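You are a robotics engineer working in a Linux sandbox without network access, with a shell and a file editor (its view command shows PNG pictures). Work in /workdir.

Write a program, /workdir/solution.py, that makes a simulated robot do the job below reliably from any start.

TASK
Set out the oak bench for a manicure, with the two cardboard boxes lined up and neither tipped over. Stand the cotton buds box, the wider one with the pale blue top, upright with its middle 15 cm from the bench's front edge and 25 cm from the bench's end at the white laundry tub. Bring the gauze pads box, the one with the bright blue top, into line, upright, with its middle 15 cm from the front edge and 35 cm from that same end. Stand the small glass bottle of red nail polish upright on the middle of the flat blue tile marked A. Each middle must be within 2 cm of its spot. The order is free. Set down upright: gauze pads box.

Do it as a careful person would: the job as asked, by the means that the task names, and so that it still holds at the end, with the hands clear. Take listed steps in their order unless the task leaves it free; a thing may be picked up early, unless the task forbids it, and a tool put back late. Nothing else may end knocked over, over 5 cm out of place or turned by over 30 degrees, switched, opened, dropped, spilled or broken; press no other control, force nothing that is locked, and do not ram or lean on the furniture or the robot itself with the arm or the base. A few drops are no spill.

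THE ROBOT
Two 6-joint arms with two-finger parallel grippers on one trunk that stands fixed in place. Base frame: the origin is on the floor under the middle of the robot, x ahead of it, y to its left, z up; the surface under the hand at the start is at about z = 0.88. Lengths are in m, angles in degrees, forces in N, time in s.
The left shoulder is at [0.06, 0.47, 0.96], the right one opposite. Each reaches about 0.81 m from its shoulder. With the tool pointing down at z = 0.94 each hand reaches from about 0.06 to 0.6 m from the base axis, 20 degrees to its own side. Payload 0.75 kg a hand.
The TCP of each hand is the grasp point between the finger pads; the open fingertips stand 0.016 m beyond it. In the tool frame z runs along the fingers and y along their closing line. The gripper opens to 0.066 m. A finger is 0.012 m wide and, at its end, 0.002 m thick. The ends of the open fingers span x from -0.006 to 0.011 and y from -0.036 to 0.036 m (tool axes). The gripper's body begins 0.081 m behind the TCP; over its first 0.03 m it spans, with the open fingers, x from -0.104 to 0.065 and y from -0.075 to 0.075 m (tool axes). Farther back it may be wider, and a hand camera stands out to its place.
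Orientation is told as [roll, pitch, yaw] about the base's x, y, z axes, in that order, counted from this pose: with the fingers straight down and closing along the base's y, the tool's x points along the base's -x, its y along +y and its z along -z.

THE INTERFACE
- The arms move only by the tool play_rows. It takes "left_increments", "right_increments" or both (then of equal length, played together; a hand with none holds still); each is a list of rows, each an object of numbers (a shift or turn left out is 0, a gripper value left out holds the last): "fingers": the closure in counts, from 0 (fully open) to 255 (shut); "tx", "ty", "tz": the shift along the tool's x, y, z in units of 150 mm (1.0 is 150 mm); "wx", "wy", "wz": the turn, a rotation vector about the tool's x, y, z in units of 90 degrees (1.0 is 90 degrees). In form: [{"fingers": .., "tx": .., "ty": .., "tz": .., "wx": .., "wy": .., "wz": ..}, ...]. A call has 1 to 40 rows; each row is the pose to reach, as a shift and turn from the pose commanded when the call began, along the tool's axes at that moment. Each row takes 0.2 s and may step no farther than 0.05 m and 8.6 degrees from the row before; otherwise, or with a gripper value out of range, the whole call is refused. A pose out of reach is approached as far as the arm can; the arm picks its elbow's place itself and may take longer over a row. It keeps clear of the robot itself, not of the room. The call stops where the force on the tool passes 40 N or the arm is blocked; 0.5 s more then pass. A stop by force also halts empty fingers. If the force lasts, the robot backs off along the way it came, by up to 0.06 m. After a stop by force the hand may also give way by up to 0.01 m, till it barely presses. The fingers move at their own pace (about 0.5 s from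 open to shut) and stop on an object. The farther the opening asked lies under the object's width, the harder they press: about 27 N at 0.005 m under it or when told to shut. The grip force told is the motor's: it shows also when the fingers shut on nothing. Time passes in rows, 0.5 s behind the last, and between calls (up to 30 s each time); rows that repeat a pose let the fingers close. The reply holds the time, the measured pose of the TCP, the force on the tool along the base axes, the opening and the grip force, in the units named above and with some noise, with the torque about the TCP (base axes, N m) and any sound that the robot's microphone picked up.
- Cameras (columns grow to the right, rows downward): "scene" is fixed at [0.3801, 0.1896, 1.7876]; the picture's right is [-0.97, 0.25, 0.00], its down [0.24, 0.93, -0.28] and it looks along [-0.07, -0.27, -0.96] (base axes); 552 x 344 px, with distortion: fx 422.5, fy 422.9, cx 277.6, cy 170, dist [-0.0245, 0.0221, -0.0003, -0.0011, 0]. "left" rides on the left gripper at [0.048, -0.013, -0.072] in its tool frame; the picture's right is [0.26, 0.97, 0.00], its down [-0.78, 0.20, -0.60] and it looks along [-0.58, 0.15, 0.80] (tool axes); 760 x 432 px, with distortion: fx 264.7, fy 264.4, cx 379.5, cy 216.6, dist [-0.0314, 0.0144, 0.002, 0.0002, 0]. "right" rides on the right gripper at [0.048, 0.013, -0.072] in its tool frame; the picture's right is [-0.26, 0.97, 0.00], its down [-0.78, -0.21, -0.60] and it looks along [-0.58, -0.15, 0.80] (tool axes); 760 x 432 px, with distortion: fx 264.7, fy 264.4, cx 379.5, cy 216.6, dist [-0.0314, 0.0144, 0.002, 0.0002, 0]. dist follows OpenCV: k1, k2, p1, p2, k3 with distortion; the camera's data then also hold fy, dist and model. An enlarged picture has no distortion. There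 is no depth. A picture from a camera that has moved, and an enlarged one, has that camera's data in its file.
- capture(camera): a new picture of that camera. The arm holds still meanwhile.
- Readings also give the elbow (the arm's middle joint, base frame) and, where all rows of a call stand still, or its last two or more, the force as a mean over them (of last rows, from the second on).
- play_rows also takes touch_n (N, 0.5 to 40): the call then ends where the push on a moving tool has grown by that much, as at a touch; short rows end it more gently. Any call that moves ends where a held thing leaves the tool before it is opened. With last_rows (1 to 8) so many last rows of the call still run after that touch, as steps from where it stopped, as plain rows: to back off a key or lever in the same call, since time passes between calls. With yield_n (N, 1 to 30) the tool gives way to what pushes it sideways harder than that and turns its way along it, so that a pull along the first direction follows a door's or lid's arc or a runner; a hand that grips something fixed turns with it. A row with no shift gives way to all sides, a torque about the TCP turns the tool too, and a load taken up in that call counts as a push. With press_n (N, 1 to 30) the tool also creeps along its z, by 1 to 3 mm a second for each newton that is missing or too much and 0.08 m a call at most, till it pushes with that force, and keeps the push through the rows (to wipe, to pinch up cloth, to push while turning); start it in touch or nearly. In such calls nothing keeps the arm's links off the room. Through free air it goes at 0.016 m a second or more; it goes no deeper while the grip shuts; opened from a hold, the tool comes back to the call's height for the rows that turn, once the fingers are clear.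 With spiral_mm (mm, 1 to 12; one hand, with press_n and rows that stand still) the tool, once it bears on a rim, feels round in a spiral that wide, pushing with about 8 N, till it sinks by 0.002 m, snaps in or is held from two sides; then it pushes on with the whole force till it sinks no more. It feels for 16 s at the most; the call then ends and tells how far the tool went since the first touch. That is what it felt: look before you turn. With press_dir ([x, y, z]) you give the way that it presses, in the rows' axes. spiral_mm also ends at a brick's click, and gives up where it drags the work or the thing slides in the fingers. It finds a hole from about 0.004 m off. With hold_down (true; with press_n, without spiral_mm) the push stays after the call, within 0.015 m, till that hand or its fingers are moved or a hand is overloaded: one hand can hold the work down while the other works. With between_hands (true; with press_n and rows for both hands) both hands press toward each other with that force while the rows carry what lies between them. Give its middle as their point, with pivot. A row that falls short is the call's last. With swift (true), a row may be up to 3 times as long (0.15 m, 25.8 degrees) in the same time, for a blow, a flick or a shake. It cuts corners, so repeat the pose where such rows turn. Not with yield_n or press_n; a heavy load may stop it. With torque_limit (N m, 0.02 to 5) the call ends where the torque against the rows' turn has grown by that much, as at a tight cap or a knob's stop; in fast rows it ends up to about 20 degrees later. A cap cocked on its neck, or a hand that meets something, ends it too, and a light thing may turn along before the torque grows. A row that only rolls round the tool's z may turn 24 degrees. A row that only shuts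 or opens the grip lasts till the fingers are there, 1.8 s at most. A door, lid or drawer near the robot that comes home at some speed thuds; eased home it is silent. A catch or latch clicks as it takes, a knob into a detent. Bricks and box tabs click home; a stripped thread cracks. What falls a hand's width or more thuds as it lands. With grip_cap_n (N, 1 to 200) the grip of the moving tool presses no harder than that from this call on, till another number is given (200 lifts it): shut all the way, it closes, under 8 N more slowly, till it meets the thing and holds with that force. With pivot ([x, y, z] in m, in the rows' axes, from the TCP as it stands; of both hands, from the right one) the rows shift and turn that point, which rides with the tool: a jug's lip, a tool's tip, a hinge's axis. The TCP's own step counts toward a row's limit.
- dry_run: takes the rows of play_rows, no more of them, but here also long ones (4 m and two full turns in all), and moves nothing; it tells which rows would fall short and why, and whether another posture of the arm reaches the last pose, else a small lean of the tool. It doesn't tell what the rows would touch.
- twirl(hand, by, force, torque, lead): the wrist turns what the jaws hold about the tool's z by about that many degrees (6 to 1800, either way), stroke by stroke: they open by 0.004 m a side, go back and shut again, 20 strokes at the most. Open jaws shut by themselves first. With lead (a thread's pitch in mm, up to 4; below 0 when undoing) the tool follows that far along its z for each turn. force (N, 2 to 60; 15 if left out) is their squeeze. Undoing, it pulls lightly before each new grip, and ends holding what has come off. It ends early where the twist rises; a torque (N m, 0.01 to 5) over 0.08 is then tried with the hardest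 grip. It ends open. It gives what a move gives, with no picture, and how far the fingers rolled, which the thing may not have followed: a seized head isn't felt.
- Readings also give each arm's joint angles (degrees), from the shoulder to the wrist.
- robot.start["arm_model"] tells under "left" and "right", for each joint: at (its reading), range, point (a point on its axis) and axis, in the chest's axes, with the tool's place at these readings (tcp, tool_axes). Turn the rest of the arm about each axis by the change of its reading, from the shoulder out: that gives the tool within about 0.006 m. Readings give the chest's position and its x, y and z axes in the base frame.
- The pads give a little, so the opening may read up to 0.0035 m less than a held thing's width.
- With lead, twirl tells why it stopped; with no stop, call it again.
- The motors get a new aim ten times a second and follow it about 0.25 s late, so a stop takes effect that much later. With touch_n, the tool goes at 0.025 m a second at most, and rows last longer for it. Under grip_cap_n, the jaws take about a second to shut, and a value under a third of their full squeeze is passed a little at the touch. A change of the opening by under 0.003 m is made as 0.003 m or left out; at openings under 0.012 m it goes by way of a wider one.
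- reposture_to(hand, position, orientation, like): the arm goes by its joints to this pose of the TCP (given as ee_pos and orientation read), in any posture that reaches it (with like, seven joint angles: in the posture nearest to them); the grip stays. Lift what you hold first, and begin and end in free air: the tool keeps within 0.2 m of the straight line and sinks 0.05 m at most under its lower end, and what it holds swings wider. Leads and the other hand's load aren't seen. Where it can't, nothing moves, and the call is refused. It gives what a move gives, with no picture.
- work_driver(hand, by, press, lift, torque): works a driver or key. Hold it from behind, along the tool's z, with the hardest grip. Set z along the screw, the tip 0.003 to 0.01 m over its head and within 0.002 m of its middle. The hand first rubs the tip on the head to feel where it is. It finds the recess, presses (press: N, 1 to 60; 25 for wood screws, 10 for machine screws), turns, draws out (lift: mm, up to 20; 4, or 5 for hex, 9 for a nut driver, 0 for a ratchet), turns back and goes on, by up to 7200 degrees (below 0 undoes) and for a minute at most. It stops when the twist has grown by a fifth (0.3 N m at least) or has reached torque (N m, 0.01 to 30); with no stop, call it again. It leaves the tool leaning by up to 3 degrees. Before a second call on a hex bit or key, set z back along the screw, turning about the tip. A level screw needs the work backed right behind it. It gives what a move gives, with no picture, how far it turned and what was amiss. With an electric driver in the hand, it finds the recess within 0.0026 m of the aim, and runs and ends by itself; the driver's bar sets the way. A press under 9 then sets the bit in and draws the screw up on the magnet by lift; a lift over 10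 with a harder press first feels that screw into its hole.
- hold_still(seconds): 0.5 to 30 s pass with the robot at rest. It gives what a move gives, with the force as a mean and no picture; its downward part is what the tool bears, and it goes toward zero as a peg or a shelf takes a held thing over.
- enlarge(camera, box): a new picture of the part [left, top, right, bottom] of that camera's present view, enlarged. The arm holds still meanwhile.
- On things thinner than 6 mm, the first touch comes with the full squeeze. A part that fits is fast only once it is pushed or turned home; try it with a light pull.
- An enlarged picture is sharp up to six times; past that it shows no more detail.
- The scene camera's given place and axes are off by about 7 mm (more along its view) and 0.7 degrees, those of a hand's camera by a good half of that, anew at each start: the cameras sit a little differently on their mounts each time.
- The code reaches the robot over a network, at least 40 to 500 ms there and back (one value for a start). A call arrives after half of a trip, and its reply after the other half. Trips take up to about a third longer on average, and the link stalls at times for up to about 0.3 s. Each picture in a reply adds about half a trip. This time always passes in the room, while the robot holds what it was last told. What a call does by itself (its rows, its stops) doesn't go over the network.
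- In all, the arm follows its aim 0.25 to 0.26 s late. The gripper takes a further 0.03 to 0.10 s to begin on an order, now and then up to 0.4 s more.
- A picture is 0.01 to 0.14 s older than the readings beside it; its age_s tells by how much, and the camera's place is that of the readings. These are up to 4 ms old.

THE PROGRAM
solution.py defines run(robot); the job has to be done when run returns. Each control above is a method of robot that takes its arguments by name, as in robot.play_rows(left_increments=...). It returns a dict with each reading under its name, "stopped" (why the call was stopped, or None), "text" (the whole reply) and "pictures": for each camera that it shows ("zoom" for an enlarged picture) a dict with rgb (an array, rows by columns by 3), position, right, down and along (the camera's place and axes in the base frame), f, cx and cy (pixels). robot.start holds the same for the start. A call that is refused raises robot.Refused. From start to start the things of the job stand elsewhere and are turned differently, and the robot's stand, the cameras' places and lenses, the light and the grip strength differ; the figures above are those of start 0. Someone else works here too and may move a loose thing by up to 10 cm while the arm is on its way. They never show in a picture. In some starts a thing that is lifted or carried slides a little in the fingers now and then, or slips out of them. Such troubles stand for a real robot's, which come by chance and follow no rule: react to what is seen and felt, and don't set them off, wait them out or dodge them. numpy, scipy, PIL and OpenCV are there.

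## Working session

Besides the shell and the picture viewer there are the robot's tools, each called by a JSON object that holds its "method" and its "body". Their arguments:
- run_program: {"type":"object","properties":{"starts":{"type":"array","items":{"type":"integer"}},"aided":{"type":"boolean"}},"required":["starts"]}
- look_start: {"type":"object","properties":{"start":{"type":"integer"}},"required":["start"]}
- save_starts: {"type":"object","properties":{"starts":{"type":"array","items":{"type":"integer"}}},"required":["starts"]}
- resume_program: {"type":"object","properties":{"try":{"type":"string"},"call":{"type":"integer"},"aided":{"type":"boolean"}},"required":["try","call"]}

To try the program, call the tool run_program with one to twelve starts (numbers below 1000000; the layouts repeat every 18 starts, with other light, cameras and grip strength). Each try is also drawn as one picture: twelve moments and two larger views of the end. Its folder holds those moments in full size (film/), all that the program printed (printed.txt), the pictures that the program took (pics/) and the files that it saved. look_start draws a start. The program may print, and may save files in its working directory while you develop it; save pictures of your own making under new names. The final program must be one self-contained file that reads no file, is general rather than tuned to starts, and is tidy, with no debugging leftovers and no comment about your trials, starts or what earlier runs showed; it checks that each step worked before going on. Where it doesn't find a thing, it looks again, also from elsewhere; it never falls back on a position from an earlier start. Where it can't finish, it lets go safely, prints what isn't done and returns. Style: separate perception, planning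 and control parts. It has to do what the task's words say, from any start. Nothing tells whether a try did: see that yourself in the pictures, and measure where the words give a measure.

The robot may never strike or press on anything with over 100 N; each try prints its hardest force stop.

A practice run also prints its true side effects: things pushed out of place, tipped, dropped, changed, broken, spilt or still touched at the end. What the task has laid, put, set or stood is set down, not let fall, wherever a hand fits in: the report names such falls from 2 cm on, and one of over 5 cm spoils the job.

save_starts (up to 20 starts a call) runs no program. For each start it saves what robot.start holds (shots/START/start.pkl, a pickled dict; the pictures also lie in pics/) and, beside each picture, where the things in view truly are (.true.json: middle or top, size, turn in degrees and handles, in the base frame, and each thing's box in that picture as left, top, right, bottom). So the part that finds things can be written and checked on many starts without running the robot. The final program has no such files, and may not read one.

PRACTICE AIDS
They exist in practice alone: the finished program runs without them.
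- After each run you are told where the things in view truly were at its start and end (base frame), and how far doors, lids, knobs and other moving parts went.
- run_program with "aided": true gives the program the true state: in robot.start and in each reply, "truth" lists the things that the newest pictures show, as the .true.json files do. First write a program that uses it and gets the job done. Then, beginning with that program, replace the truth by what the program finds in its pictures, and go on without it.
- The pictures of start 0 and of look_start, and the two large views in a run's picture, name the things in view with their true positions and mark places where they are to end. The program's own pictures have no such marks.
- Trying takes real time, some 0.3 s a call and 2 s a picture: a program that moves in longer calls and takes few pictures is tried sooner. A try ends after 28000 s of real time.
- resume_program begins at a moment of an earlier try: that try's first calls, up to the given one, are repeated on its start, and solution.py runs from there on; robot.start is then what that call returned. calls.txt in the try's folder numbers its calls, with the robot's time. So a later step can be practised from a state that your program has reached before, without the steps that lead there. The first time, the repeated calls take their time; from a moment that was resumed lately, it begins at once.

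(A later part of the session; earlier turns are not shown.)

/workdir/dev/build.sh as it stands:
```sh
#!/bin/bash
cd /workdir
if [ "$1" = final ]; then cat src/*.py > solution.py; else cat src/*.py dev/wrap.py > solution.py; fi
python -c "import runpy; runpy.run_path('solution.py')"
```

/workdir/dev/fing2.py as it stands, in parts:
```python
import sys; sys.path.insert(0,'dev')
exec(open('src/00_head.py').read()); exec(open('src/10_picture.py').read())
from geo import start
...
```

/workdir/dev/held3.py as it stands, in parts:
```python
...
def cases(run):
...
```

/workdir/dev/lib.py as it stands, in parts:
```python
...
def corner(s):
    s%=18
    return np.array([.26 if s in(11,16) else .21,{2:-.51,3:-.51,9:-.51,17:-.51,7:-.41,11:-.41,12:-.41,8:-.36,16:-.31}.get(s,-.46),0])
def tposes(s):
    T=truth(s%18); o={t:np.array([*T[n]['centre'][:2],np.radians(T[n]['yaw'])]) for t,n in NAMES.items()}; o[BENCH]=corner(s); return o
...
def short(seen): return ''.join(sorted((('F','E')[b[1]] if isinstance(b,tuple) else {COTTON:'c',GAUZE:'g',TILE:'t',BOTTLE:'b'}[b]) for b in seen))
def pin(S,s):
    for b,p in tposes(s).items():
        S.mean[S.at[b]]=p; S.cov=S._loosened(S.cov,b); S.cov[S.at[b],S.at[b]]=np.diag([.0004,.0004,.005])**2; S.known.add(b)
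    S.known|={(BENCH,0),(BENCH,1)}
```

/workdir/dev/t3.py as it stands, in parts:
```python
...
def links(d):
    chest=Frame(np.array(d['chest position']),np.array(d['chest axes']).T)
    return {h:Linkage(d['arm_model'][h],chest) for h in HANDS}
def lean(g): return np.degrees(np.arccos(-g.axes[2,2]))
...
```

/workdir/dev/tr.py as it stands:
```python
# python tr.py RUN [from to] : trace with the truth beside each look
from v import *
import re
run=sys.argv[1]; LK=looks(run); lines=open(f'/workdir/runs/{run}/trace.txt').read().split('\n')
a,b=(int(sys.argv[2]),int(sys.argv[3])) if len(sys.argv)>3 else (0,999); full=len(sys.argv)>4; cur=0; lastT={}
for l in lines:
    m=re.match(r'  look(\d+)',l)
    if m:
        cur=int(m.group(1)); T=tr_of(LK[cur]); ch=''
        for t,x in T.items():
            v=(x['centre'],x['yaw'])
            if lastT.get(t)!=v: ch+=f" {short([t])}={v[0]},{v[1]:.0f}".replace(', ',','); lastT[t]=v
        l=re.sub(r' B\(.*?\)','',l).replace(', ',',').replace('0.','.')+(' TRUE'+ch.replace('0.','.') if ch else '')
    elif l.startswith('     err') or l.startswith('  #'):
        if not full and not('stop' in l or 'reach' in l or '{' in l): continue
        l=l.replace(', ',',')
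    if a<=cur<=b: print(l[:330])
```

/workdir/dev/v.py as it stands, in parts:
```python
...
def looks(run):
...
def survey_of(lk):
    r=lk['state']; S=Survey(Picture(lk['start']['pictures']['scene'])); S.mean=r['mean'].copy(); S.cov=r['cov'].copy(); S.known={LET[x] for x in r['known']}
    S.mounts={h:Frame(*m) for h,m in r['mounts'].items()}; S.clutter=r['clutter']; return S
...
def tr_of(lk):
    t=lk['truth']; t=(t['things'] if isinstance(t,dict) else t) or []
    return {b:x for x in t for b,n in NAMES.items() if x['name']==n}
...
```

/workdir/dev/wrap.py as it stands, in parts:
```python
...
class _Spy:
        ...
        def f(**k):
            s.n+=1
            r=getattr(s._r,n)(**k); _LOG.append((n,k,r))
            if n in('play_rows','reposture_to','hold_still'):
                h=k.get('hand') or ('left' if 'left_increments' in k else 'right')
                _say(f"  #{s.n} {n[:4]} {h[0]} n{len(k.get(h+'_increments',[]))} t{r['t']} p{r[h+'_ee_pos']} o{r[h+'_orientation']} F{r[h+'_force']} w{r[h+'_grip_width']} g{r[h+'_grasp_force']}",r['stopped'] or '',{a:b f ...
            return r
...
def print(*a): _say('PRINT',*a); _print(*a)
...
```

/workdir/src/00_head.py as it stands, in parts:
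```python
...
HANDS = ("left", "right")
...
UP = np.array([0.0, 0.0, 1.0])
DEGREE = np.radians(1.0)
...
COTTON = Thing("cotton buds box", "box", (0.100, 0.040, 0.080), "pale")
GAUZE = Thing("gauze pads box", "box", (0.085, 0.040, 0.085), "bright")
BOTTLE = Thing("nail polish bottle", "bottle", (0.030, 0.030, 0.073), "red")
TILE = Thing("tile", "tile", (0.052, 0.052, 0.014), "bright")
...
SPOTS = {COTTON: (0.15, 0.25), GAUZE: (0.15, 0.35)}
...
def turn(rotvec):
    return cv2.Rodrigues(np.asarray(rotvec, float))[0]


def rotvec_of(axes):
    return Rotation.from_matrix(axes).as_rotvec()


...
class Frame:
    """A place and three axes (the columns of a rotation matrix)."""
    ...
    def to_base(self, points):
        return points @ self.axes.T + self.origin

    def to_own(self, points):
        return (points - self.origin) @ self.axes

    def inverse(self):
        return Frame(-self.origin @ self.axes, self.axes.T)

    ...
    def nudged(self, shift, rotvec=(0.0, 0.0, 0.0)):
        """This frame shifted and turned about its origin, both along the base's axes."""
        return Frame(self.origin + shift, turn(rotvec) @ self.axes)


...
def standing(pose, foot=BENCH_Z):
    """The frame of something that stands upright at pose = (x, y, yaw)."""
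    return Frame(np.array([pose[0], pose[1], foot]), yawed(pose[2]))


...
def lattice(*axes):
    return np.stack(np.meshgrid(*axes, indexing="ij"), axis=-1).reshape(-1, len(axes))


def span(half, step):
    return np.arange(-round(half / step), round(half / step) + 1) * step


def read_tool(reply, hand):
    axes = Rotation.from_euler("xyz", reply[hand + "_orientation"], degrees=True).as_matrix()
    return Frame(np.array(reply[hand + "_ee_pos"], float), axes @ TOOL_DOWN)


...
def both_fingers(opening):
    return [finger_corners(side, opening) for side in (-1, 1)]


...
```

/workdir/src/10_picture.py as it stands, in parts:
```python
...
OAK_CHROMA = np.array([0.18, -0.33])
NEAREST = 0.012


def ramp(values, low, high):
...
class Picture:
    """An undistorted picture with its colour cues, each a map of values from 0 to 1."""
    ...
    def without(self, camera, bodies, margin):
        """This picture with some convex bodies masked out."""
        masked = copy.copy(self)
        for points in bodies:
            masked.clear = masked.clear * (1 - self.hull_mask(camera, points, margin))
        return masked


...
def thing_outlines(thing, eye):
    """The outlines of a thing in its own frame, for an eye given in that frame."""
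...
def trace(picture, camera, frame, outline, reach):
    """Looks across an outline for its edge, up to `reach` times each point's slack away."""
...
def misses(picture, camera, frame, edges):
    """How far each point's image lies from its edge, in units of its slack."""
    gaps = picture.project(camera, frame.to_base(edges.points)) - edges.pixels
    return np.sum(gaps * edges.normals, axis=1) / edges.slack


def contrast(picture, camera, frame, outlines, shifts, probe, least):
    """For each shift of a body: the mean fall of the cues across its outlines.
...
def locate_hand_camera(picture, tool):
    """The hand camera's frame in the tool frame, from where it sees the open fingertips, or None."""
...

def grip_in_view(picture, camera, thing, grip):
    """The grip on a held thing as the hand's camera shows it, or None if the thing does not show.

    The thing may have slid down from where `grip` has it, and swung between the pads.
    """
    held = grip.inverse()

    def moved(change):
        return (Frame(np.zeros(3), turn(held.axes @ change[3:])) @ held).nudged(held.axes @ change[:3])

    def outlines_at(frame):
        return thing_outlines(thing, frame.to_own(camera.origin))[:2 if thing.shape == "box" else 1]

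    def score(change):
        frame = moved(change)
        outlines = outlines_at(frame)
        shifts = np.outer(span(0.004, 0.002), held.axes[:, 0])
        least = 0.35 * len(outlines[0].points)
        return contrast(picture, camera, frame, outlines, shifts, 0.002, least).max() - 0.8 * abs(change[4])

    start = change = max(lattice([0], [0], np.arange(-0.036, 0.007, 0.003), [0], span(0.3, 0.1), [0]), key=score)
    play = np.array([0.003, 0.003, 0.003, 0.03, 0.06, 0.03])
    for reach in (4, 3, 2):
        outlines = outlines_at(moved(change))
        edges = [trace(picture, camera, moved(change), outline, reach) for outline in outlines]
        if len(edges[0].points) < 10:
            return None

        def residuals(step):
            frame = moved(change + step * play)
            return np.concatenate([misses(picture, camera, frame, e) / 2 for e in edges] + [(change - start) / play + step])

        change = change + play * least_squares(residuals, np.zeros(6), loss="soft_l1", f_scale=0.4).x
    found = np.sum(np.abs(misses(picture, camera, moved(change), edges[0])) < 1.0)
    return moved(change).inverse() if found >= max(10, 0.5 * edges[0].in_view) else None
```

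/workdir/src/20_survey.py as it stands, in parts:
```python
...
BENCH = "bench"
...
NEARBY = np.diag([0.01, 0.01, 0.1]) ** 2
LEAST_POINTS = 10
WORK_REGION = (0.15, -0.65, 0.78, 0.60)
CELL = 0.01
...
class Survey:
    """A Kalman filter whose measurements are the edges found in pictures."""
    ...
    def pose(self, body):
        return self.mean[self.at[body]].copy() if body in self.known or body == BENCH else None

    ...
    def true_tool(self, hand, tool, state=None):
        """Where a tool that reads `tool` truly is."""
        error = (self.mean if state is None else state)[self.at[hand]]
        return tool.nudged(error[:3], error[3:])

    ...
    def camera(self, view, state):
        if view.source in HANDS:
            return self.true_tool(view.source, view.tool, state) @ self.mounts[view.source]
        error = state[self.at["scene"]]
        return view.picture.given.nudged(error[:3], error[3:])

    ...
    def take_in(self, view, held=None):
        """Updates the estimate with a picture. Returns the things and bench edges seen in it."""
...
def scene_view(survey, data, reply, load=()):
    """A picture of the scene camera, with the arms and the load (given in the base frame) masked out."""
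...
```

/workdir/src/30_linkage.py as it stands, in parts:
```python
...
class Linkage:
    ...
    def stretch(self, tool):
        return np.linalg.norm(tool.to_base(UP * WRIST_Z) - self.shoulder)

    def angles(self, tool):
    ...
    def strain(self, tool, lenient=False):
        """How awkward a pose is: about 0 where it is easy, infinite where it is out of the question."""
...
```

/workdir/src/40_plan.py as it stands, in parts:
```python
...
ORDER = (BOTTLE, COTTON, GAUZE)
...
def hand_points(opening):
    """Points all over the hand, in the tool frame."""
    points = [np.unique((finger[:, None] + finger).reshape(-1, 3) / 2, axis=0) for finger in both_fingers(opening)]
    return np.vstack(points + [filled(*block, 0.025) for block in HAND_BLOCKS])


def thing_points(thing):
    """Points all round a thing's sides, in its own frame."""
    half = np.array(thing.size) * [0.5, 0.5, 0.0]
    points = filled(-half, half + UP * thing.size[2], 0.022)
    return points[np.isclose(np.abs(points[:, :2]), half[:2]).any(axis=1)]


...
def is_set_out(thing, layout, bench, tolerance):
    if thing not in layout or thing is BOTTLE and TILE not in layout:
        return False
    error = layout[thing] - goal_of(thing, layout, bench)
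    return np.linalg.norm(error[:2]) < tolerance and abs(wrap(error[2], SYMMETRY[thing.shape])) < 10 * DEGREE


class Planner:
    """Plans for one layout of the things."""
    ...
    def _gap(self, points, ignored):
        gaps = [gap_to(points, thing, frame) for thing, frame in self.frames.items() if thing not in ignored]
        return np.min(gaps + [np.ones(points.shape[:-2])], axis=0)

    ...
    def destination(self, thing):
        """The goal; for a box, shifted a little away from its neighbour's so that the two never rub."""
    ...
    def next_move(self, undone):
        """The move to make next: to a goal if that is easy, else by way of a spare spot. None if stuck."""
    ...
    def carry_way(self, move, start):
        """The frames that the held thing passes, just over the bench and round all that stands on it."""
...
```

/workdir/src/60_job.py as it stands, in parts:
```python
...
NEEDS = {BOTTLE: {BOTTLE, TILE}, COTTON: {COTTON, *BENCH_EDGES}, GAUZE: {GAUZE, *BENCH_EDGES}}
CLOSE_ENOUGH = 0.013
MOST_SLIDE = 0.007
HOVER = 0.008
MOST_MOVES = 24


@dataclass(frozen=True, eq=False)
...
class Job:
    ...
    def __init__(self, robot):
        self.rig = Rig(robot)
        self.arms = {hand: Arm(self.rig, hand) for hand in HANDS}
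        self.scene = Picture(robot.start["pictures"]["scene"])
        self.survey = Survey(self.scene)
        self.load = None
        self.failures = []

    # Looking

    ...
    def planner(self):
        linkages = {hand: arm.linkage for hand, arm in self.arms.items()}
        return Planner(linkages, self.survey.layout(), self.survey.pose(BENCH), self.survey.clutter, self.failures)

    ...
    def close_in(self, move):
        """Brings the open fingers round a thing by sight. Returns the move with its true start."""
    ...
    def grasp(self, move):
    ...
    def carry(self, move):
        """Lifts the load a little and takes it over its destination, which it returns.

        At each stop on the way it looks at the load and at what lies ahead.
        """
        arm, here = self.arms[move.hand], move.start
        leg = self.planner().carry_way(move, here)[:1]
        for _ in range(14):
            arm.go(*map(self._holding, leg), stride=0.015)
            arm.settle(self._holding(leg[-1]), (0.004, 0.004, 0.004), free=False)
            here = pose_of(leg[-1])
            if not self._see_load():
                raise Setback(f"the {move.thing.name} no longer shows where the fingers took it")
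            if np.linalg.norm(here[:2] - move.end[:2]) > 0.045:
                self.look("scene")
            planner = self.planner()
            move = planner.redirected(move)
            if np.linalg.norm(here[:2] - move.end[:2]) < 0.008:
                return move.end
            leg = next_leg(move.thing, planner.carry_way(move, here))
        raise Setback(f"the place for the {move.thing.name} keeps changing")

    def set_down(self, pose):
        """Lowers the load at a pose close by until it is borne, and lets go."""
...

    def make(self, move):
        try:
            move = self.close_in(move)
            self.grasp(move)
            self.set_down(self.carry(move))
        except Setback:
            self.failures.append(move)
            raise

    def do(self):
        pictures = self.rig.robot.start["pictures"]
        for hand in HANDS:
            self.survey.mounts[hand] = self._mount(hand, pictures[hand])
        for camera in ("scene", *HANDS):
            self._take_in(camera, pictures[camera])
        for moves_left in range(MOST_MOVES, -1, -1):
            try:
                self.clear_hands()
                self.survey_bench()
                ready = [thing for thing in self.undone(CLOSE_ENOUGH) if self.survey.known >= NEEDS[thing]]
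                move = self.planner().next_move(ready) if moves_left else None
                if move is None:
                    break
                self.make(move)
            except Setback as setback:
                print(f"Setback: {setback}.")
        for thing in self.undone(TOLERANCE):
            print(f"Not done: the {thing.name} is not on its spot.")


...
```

View /workdir/dev/t.png

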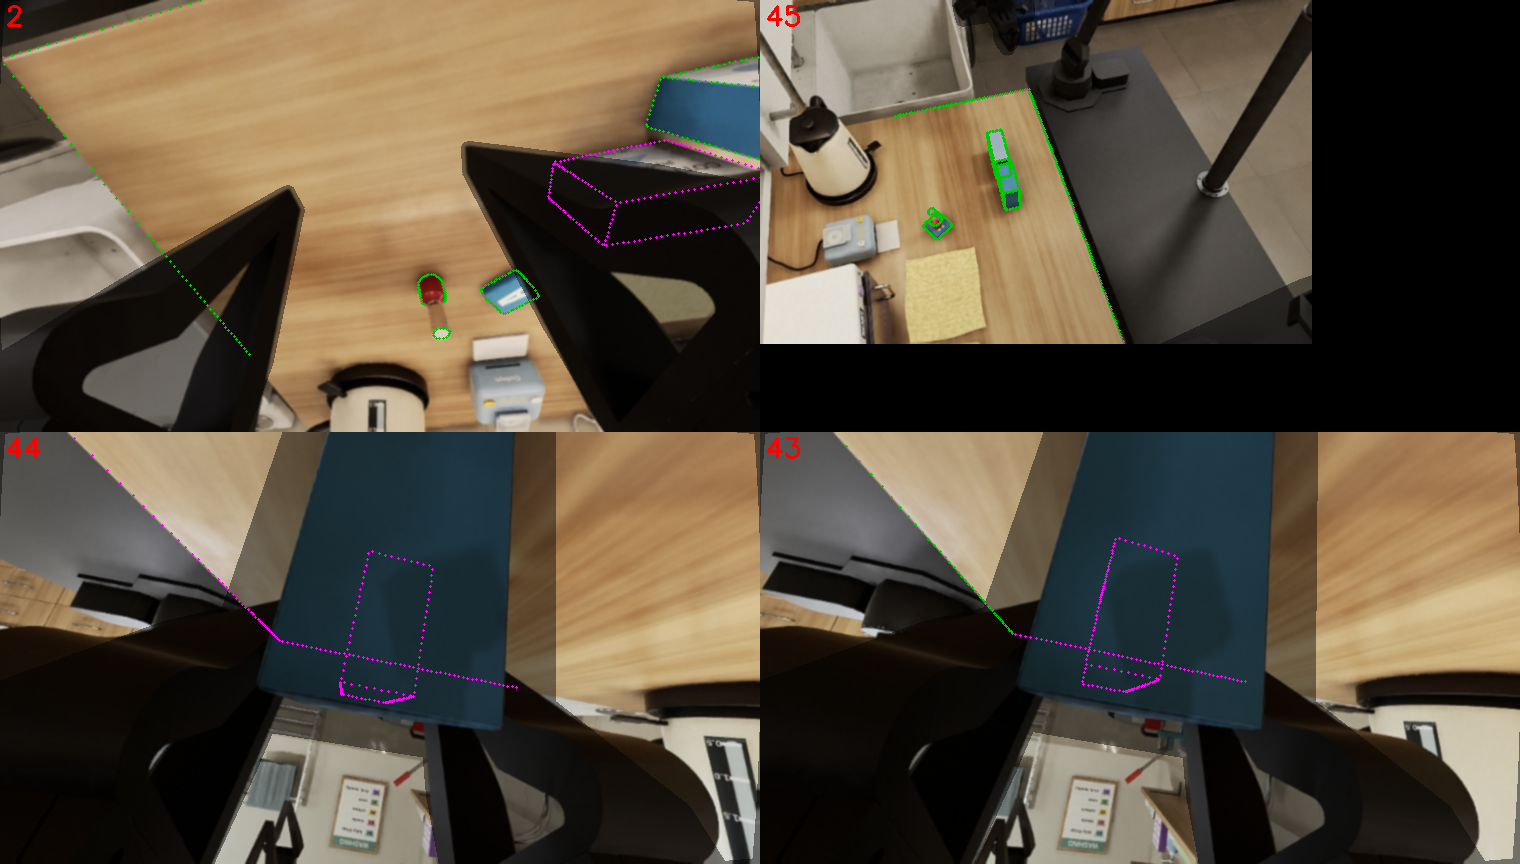

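```bash
cd /workdir/dev && python tr.py 010_start50 36 45 full | cut -c1-230
```

```text
  look36 left bgt cost2 e[2.6,7.8,-3.1][.6,-1.3,-2.3] c(.362,-.200,87) g(.354,.104,89) b(.562,-.048,51) t(.560,-.049,31)
GRASP
  #81 play l n2 t124.4 p[0.3522,0.0945,0.9437] o[-1.1,-42.6,-88.0] F[-3.8,4.6,2.8] w0.0389 g8.5  
CARRY
  #82 play l n5 t126.0 p[0.3502,0.095,0.9606] o[-1.5,-42.2,-88.0] F[-0.3,1.0,-9.5] w0.0389 g8.1  
     err [-0.9,0.5,-3.1] [0.4,0.3,-0.3]
  HOLD [-0.6, 0.1, -0.2] [-0.2, 0.1, 0.0]
  look37 left bt cost1 e[2.6,7.5,-3.1][.7,-1.3,-2.2] c(.362,-.200,87) b(.562,-.048,50) t(.560,-.049,31) TRUE g=[.35,.099,.939],-90
  look38 scene EFbct cost12 e[-1.9,6.6,1.0][.1,.1,.4] c(.363,-.199,88) b(.561,-.047,52) t(.561,-.050,32) TRUE g=[.35,.099,.94],-90
  #85 play l n6 t128.6 p[0.3576,0.0583,0.9632] o[-1.6,-42.6,-87.7] F[-9.5,10.7,-0.8] w0.0389 g7.9  
     err [1.1,0.4,-0.3] [0.0,0.1,-0.0]
  HOLD [0.1, -0.1, 3.5] [-0.3, 2.4, 0.0]
  look39 left bt cost4 e[2.9,6.6,-3.1][.8,-1.3,-2.2] c(.363,-.199,88) b(.561,-.048,67) t(.560,-.049,32) TRUE g=[.357,.061,.938],-90
  look40 scene EFbct cost14 e[-1.8,6.5,.9][.1,.1,.3] c(.363,-.199,88) b(.561,-.047,76) t(.561,-.050,32) TRUE g=[.358,.061,.938],-90
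  #88 play l n11 t132.1 p[0.3542,-0.0519,0.9647] o[-1.8,-40.2,-87.8] F[-11.9,17.2,-2.6] w0.0389 g7.6  
     err [-2.8,-0.3,-2.5] [0.2,0.2,-0.1]
  HOLD [0.0, -0.2, 3.5] [-0.5, 2.8, -0.1]
  look41 left bt cost3 e[1.6,5.7,-2.8][-.3,-1.2,-1.5] c(.363,-.199,88) b(.561,-.048,75) t(.561,-.049,31) TRUE g=[.355,-.047,.939],-91
  look42 scene EFbct cost8 e[-1.6,6.6,1.0][.1,.1,.4] c(.363,-.200,87) b(.561,-.047,80) t(.561,-.051,33) TRUE g=[.355,-.048,.939],-91
  #91 play l n7 t134.9 p[0.3579,-0.0996,0.9649] o[-1.7,-38.6,-88.4] F[-14.1,22.6,-4.6] w0.0389 g8.2  
     err [-1.6,1.1,-2.0] [0.3,0.1,0.1]
  HOLD [-0.9, -3.6, 3.9] [-0.7, 2.4, -5.8]
  look43 left F cost0 e[1.5,4.9,-3.3][.1,-1.4,-1.2] c(.363,-.199,87) b(.561,-.047,80) t(.561,-.050,33) TRUE g=[.359,-.095,.939],-91
SET_DOWN
  #93 play l n5 t136.8 p[0.3553,-0.0999,0.9559] o[-2.6,-39.8,-93.9] F[-15.7,20.8,-3.4] w0.0389 g7.9  
     err [-0.7,-1.1,0.1] [0.1,0.3,0.0]
  HOLD [-0.1, -0.3, 3.6] [-0.6, 2.8, -0.3]
  look44 left  cost0 e[1.5,4.7,-3.2][.1,-1.3,-1.2] c(.363,-.199,87) b(.561,-.047,80) t(.561,-.050,33) TRUE g=[.356,-.096,.93],-97
  #95 play l n2 t138.2 p[0.3602,-0.0983,0.9584] o[-1.7,-39.7,-89.0] F[17.3,-22.6,0.6] w0.0389 g8.4  
     err [0.8,1.2,3.0] [-0.4,-0.1,0.1]
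  #96 play l n7 t140.2 p[0.3601,-0.101,0.9481] o[-1.9,-40.1,-88.8] F[5.9,-6.4,10.0] w0.0389 g8.3  
     err [0.7,-1.5,3.7] [-0.8,0.0,0.1]
  #97 play l n2 t141.8 p[0.3601,-0.1013,0.9485] o[-1.7,-40.3,-89.1] F[8.5,-12.2,4.2] w0.0659 g0.0  
CLEAR_HANDS
  #98 play l n10 t144.3 p[0.3597,-0.0421,1.0308] o[-2.1,-40.3,-89.1] F[13.5,-18.7,2.6] w0.0659 g0.1  
     err [-2.2,1.0,0.2] [-0.0,0.3,-0.3]
SURVEY_BENCH
  #99 play l n22 t149.3 p[0.3013,0.4997,1.1225] o[-0.1,-0.9,0.2] F[-9.3,-3.4,-10.5] w0.0659 g0.0  
     err [1.3,-0.3,2.5] [-0.1,-0.9,0.2]
  look45 scene EFbcgt cost13 e[-1.5,6.8,.9][.1,.1,.4] c(.362,-.200,88) g(.363,-.090,-92) b(.561,-.047,84) t(.561,-.050,33) TRUE g=[.361,-.096,.922],-92
PLAN None
cpu 13.945873197000001
```

```bash
cd /workdir && python - <<'EOF'
s=open('src/10_picture.py').read()
a=s.index("def grip_in_view(")
s=s[:a]+'''def grip_in_view(picture, camera, thing, grip):
    """The grip on a held thing as the hand's camera shows it, or None if the thing does not show.

    The thing may have slid from where `grip` has it, and swung between the pads. A change is
    a shift and a turn along the thing's axes; its other three parts only take up small errors.
    """
    held = grip.inverse()
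    play = np.array([0.003, 0.001, 0.004, 0.015, 0.06, 0.015])

    def moved(change):
        return (Frame(np.zeros(3), turn(held.axes @ change[3:])) @ held).nudged(held.axes @ change[:3])

    def outlines_at(frame):
        return thing_outlines(thing, frame.to_own(camera.origin))[:2 if thing.shape == "box" else 1]

    def score(change):
        frame, shifts = moved(change), np.outer(span(0.004, 0.002), held.axes[:, 0])
        outlines = outlines_at(frame)
        least = 0.35 * len(outlines[0].points)
        return contrast(picture, camera, frame, outlines, shifts, 0.002, least).max() - 0.8 * abs(change[4])

    start = change = max(lattice([0], [0], np.arange(-0.036, 0.007, 0.003), [0], span(0.3, 0.1), [0]), key=score)
    for reach in (4, 3, 2):
        edges = [trace(picture, camera, moved(change), outline, reach) for outline in outlines_at(moved(change))]

        def residuals(step):
            miss = np.concatenate([misses(picture, camera, moved(change + step * play), e) for e in edges])
            return np.concatenate([np.arcsinh(2 * miss) / 3, (change - start) / play + step])

        change = change + play * least_squares(residuals, np.zeros(6)).x
    found = np.sum(np.abs(misses(picture, camera, moved(change), edges[0])) < 1.3)
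    if found < max(LEAST_POINTS, 0.5 * edges[0].in_view):
        return None
    return moved(change * [1, 0, 1, 0, 1, 0]).inverse()
'''
s=s.replace("NEAREST = 0.012\n","NEAREST = 0.012\nLEAST_POINTS = 10\n")
open('src/10_picture.py','w').write(s)
s=open('src/20_survey.py').read()
s=s.replace("LEAST_POINTS = 10\n","")
open('src/20_survey.py','w').write(s)
EOF
cd dev; cat > held4.py <<'EOF'
from held3 import *
import os
E=[]
for run in sorted(map(os.path.basename,sum((glob.glob(f'/workdir/runs/{p}*') for p in sys.argv[1:]),[]))):
    out=[]
    for i,lk,h,t,g,S in cases(run):
        P=Picture(lk['data']); cam=S.mounts[h]
        if t is BOTTLE: P=P.without(cam,both_fingers(lk['reply'][h+'_grip_width']),3)
        r=grip_in_view(P,cam,t,g); T=tr_of(lk).get(t)
        if r is None: out.append(f'{i}{short([t])}:NONE'); continue
        d=(r.origin-g.origin)*1e3; sw=rotvec_of(r.axes@g.axes.T)[1]/DEGREE; ez=np.nan
        if T: ez=((S.true_tool(h,read_tool(lk['reply'],h))@r.inverse()).to_base(UP*(.035 if t is BOTTLE else t.size[2]/2))-T['centre'])[2]*1e3; E.append(ez)
        if np.abs(d).max()>2.5 or abs(sw)>2.5 or abs(ez)>3.5: out.append(f"{i}{short([t])}:{d[0]:.0f},{d[2]:.0f},{sw:.0f}°(ez{ez:.0f})")
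    print(run,*out)
print(len(E),np.mean(E),np.std(E))
EOF
python held4.py 009 010; python tr.py 010_start49 14 22 | cut -c1-200
```

```text
009_start11 40c:-0,22,1°(ez-1) 42c:-0,23,1°(ez-0) 44c:-0,23,1°(ez1)
009_start16
009_start2 19c:-6,24,0°(ez1) 21c:-6,24,1°(ez1)
009_start3
009_start4
009_start8 10b:1,27,7°(ez1) 12b:1,27,8°(ez1) 35c:0,3,0°(ez0)
010_start11 9b:-1,30,1°(ez-2) 31c:1,21,0°(ez-2) 43c:-0,-0,-0°(ez4) 61g:-0,3,2°(ez1)
010_start2 21c:0,5,1°(ez2) 23c:0,11,2°(ez1) 24c:0,11,2°(ez1) 39g:1,6,5°(ez-1) 41g:1,6,5°(ez0) 43g:1,9,7°(ez-1) 44g:1,9,7°(ez-0)
010_start43 33g:-2,17,0°(ez-0) 43g:-1,3,2°(ez-0) 45g:-1,3,2°(ez1) 47g:-0,5,3°(ez1) 48g:0,9,5°(ez1)
010_start45
010_start46
010_start48 25c:-0,2,-3°(ez-0) 26c:-0,2,-3°(ez-1)
010_start49 29c:2,7,5°(ez2) 30c:2,7,5°(ez2) 37c:-0,3,0°(ez-0) 38c:-0,3,0°(ez0)
010_start50 8b:-0,20,-0°(ez-0) 39g:0,4,2°(ez0) 41g:0,3,3°(ez1) 43g:-0,4,3°(ez1) 44g:0,4,3°(ez1)
010_start51
010_start8
247 0.27518984699907956 0.9929191781353095
  look14 right t cost0 e[1.1,-2.2,2.5][.1,-1.0,-1.9] c(.419,.028,90) g(.359,.173,91) t(.562,-.039,24) TRUE b=[.557,-.037,.932],-97
CLEAR_HANDS
SURVEY_BENCH
  look15 scene EFbcgt cost20 e[-1.6,7.1,15.9][-.5,.3,.2] c(.419,.028,90) g(.359,.172,91) b(.560,-.039,51) t(.563,-.039,26) TRUE b=[.557,-.038,.929],-97
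PLAN cotton buds box right lean35 grip[0.0, 0.0, 58.0] [0.419 0.028 1.572]->[ 0.359 -0.221  1.577] cost1.9 True
CLOSE_IN
  look16 right Fbct cost8 e[3.4,-2.4,1.5][.0,.9,-.0] c(.419,.027,91) g(.358,.172,91) b(.559,-.039,56) t(.561,-.038,26)
  look17 right bgt cost5 e[2.9,-2.0,1.5][-.0,.5,-.1] g(.351,.171,97) b(.560,-.039,49) t(.561,-.038,27) TRUE c=[.332,.067,.92],-87
  look18 right bgt cost6 e[2.4,-2.0,1.6][-.1,.5,-.2] g(.351,.173,97) b(.560,-.039,48) t(.561,-.039,27)
PRINT Setback: the cotton buds box does not show in front of the hand.
CLEAR_HANDS
SURVEY_BENCH
  look19 scene EFbcgt cost16 e[-2.7,7.3,14.4][-.6,.3,.2] c(.333,.066,93) g(.358,.171,90) b(.560,-.039,60) t(.562,-.039,26)
PLAN cotton buds box right lean28 grip[0.0, 0.0, 58.0] [0.333 0.066 1.621]->[ 0.359 -0.22   1.576] cost1.4 True
CLOSE_IN
  look20 right Fcg cost9 e[3.1,-2.3,2.1][.4,1.1,-.5] c(.334,.066,93) g(.358,.171,90) b(.560,-.039,59) t(.562,-.040,26)
  look21 right Fcg cost7 e[2.6,-2.2,2.0][.4,1.0,-.5] c(.334,.065,93) g(.359,.170,90) b(.560,-.040,58) t(.563,-.040,26)
  look22 right Fc cost3 e[1.5,-1.9,1.0][.2,1.1,-.3] c(.334,.065,93) b(.560,-.040,57) t(.563,-.040,26)
GRASP
CARRY
  HOLD [-0.3, 1.1, -0.9] [0.6, 0.9, 0.4]
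```

```bash
cd /workdir/dev && nproc && cat > t4.py <<'EOF'
# planner under random displacement of one thing just before its pick
from t3 import *
from multiprocessing import Pool
CACHE={}
def setup(s):
    if s not in CACHE:
        d=start(s); S=Survey(Picture(d['pictures']['scene'])); pin(S,s); S.take_in(scene_view(S,d['pictures']['scene'],d)); CACHE[s]=(links(d),S.clutter)
    return CACHE[s]
def trial(k):
    rng=np.random.default_rng(k); s=k%18; L,cl=setup(s); T=tposes(s); bench=T.pop(BENCH)
    victim=[COTTON,GAUZE,BOTTLE,COTTON,GAUZE,BOTTLE,TILE][rng.integers(7)]; done=False; out=[]; bad=False; worst=0
    for n in range(10):
        undone=[t for t in ORDER if not is_set_out(t,T,bench,.012)]
        if not undone: break
        P=Planner(L,dict(T),bench,cl,[]); m=P.next_move(undone)
        if m is None: out.append('STUCK'); bad=True; break
        if not done and (m.thing is victim or victim is TILE):
            done=True
            for _ in range(100):
                a=rng.uniform(0,7); p=T[victim]+[*(rng.uniform(.04,.1)*np.array([np.cos(a),np.sin(a)])),rng.uniform(-.35,.35)]
                if P._gap(standing(p).to_base(thing_points(victim)),(victim,))>.01 and bench[0]+.05<p[0]<bench[0]+.44: break
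            T[victim]=p; out.append(f'[{short([victim])}->{p[0]:.3f},{p[1]:.3f},{p[2]/DEGREE:.0f}]'); continue
        way=P.carry_way(m,m.start)
        pts=np.vstack([thing_points(m.thing),m.grip.to_base(hand_points(m.thing.size[1]))])
        gap=min(P._gap(f.to_base(pts),(m.thing,)) for f in way); st=max(L[m.hand].strain(f@m.grip,True) for f in way)
        bad|=gap<.003 or np.isinf(st)
        out.append(f"{short([m.thing])}{m.hand[0].upper()} l{lean(m.grip):.0f} o{m.grip.origin[0]*1e3:.0f} c{m.cost:.0f} g{gap*1e3:.0f} s{st:.0f}"+('' if m.to_goal else f' via({m.end[0]:.2f},{m.end[1]:.2f})'))
        T[m.thing]=m.end
    else: bad=True; out.append('LOOP')
    return k,bad,' | '.join(out)
if __name__=='__main__':
    a,b=map(int,sys.argv[1:3])
    with Pool() as p: R=p.map(trial,range(a,b))
    for k,bad,o in R:
        if bad: print(k,k%18,o[-200:])
    print(sum(r[1] for r in R),'bad of',len(R),'stuck',sum('STUCK' in r[2] for r in R),'loop',sum('LOOP' in r[2] for r in R))
EOF
export OMP_NUM_THREADS=1 OPENBLAS_NUM_THREADS=1; time python t4.py 0 270
```

```text
2
71 17 31,0.12) | gL l7 o0 c2 g179 s0 via(0.31,0.08) | gL l7 o0 c2 g179 s0 via(0.31,0.12) | gL l7 o0 c2 g179 s0 via(0.31,0.08) | gL l7 o0 c2 g179 s0 via(0.31,0.12) | gL l7 o0 c2 g179 s0 via(0.31,0.08) | LOOP
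89 17 31,0.12) | gL l7 o0 c2 g187 s0 via(0.31,0.08) | gL l7 o0 c2 g187 s0 via(0.31,0.12) | gL l7 o0 c2 g187 s0 via(0.31,0.08) | gL l7 o0 c2 g187 s0 via(0.31,0.12) | gL l7 o0 c2 g187 s0 via(0.31,0.08) | LOOP
2 bad of 270 stuck 0 loop 2
real	2m18.989s
user	4m10.281s
sys	0m4.293s
```

```bash
cd /workdir/dev && python - <<'EOF'
from t4 import *
for k in (71,89): print(trial(k)[2][:330])
print(tposes(17))
EOF
```

```text
[t->0.413,-0.162,-18] | bR l15 o0 c0 g11 s0 | cR l28 o0 c1 g32 s1 | gL l7 o0 c2 g197 s0 via(0.35,0.12) | gL l7 o0 c2 g197 s0 via(0.31,0.12) | gL l7 o0 c2 g179 s0 via(0.31,0.08) | gL l7 o0 c2 g179 s0 via(0.31,0.12) | gL l7 o0 c2 g179 s0 via(0.31,0.08) | gL l7 o0 c2 g179 s0 via(0.31,0.12) | gL l7 o0 c2 g179 s0 via(0.31,0.08) | LOO
[t->0.410,-0.173,-12] | bR l15 o0 c0 g11 s0 | cR l28 o0 c1 g20 s1 | gL l7 o0 c2 g206 s0 via(0.35,0.12) | gL l7 o0 c2 g206 s0 via(0.31,0.12) | gL l7 o0 c2 g187 s0 via(0.31,0.08) | gL l7 o0 c2 g187 s0 via(0.31,0.12) | gL l7 o0 c2 g187 s0 via(0.31,0.08) | gL l7 o0 c2 g187 s0 via(0.31,0.12) | gL l7 o0 c2 g187 s0 via(0.31,0.08) | LOO
{Thing(name='cotton buds box', shape='box', size=(0.1, 0.04, 0.08), colour='pale'): array([ 0.4,  0. , -1.6]), Thing(name='gauze pads box', shape='box', size=(0.085, 0.04, 0.085), colour='bright'): array([ 0.4,  0.1, -1.6]), Thing(name='nail polish bottle', shape='bottle', size=(0.03, 0.03, 0.073), colour='red'): array([ 0.5, -0.2, -1.6]), Thing(name='tile', shape='tile', size=(0.052, 0.052, 0.014), colour='bright'): array([ 0.5, -0.1, -0.4]), 'bench': array([ 0.2, -0.5,  0. ])}
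```

```bash
cd /workdir/dev && cat > t5.py <<'EOF'
from v import *
from t3 import links
import os
D=[(s,start(s)) for s in range(36)]+[(r,pickle.load(open(f'{r}/log.pkl','rb'))[0][2]) for r in glob.glob('/workdir/runs/010*')]
bad=[(s,h) for s,d in D for h in HANDS if locate_hand_camera(Picture(d['pictures'][h]),read_tool(d,h)) is None]
print(len(D),bad)
R=[]
for r in glob.glob('/workdir/runs/009*')+glob.glob('/workdir/runs/01*'):
    L=pickle.load(open(f'{r}/log.pkl','rb')); K=links(L[0][2])
    for n,k,x in L:
        if n=='play_rows':
            h='left' if 'left_increments' in k else 'right'; t=read_tool(x,h)
            R.append((K[h].stretch(t),np.linalg.norm(x[h+'_force']),K[h].angles(t)[4]/DEGREE))
R=np.array(R)
for a in np.arange(.3,.6,.02):
    m=R[(R[:,0]>=a)&(R[:,0]<a+.02)]
    if len(m): print(f'{a:.2f} n{len(m)} maxF {m[:,1].max():.0f} minbend {m[:,2].min():.0f}')
print(R[np.argsort(-R[:,1])[:6]]*[1000,1,1])
EOF
python t5.py
```

```text
46 []
0.34 n18 maxF 16 minbend 45
0.36 n55 maxF 18 minbend 41
0.38 n35 maxF 16 minbend 42
0.40 n38 maxF 18 minbend 36
0.42 n161 maxF 19 minbend 28
0.44 n55 maxF 20 minbend 23
0.46 n54 maxF 22 minbend 24
0.48 n41 maxF 23 minbend 18
0.50 n68 maxF 24 minbend 18
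0.52 n168 maxF 28 minbend 22
0.54 n137 maxF 30 minbend 20
0.56 n32 maxF 33 minbend 19
0.58 n4 maxF 28 minbend 27
[[574.4  32.5  26.9]
 [561.4  31.9  25.1]
 [574.1  31.2  28.5]
 [546.6  30.3  49.5]
 [573.2  30.3  44.8]
 [553.9  29.8  34. ]]
```

```bash
cd /workdir && python - <<'EOF'
s=open('src/60_job.py').read()
s=s.replace("CLOSE_ENOUGH = 0.013","CLOSE_ENOUGH = 0.012").replace("MOST_MOVES = 24\n","MOST_MOVES = 24\nMOST_DETOURS = 4\n")
s=s.replace("        self.failures = []\n","        self.failures = []\n        self.detours = dict.fromkeys(ORDER, 0)\n")
s=s.replace('''    def make(self, move):
        try:
            move = self.close_in(move)
            self.grasp(move)
            self.set_down(self.carry(move))
        except Setback:
            self.failures.append(move)
            raise
''','''    def next_move(self):
        ready = [thing for thing in self.undone(CLOSE_ENOUGH)
                 if self.survey.known >= NEEDS[thing] and self.detours[thing] < MOST_DETOURS]
        return self.planner().next_move(ready)

    def make(self, move):
        try:
            move = self.close_in(move)
            self.grasp(move)
            move = self.carry(move)
            self.set_down(move.end)
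        except Setback:
            self.failures.append(move)
            raise
        self.detours[move.thing] += not move.to_goal
''')
s=s.replace('''                ready = [thing for thing in self.undone(CLOSE_ENOUGH) if self.survey.known >= NEEDS[thing]]
                move = self.planner().next_move(ready) if moves_left else None
''','''                move = self.next_move() if moves_left else None
''')
s=s.replace("                return move.end\n","                return move\n").replace('"""Lifts the load a little and takes it over its destination, which it returns.','"""Lifts the load a little and takes it over its destination. Returns the move with its true end.')
open('src/60_job.py','w').write(s)
EOF
dev/build.sh; cat > dev/sum.py <<'EOF'
# python sum.py PREFIX : per run: final estimate, setbacks, plans, lookouts
from v import *
import os,re
for run in sorted(map(os.path.basename,sum((glob.glob(f'/workdir/runs/{p}*') for p in sys.argv[1:]),[]))):
    s=int(run.split('start')[1]); LK=looks(run); c=corner(s); S=survey_of(LK[-1]); T={}
    for lk in LK: T.update(tr_of(lk))
    B=standing(S.pose(BENCH)); txt=''
    for t in (COTTON,GAUZE):
        if t in S.known: e=(B.to_own(S.frame(t).origin)[:2]-SPOTS[t])*1e3; txt+=f" {short([t])}({e[0]:.0f},{e[1]:.0f})"
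        if t in T: e=(np.array(T[t]['centre'][:2])-c[:2]-SPOTS[t])*1e3; txt+=f"/({e[0]:.0f},{e[1]:.0f})"
    ev=[]; sv=0
    for l in open(f'/workdir/runs/{run}/trace.txt'):
        w=l.split()
        if l.startswith('PLAN') and w[1]!='None': ev.append({'n':'b'}.get(w[1][0],w[1][0])+w[4][0].upper()+w[5][4:]+('' if w[-1]=='True' else '~'))
        if l.startswith('SURVEY'): sv=1
        if l.startswith('PLAN'): sv=0
        if sv and l.startswith('  look') and w[1] in HANDS: ev.append('LO')
        if l.startswith('  HOLD'): hold=l
        if l.startswith('PRINT'): ev.append('!slid'+(hold.split()[3][:-1] if 'None' not in hold else 'None') if 'fingers took' in l else '!'+l[15:].strip()[-32:])
        if 'Traceback' in l: ev.append('CRASH')
    print(run[:4]+run[9:],f'L{s%18}',txt,*ev)
EOF
cd dev; python sum.py 010
```

```text
010_11 L11  c(5,-2)/(4,-2) g(-2,2)/(-2,2) bR30~ !slid30.7 bL60 cL21~ !slid21.1 cR28 LO LO LO gL42 LO LO LO
010_2 L2  c(2,-5)/(1,-3) g(3,2)/(1,3) bR25 cR28 !slid11.1 cR0 gR28 !slid9.2
010_43 L7  c(1,-12)/(0,-8) g(4,4)/(3,4) bR35 cR42 gL35 !slid16.5 gL35
010_45 L9  c(0,-5)/(1,-5) g(2,3)/(2,3) bR35 cR21 gL49 LO LO
010_46 L10  c(6,-6)/(4,-7) g(4,2)/(3,0) bR40 cR42 gL42
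010_48 L12  c(1,-6)/(0,-5) g(4,2)/(3,1) bR40 cR42 gL35
010_49 L13  c(-1,-4)/(-2,-8) g(4,1)/(2,-4) bR40 cR35 !s not show in front of the hand. cR28 !slid7.0 cR0 gL42
010_50 L14  c(2,3)/(1,4) g(2,12)/(1,14) bR40 !slid20.2 bR40 cR35 gL42
010_51 L15  c(-2,-0)/(-3,3) g(5,9)/(5,11) bR35 cR42 LO LO gL42
010_8 L8  c(-0,-7)/(2,-8) g(2,0)/(4,-2) bL50 cL21~ cR14 gL28
```

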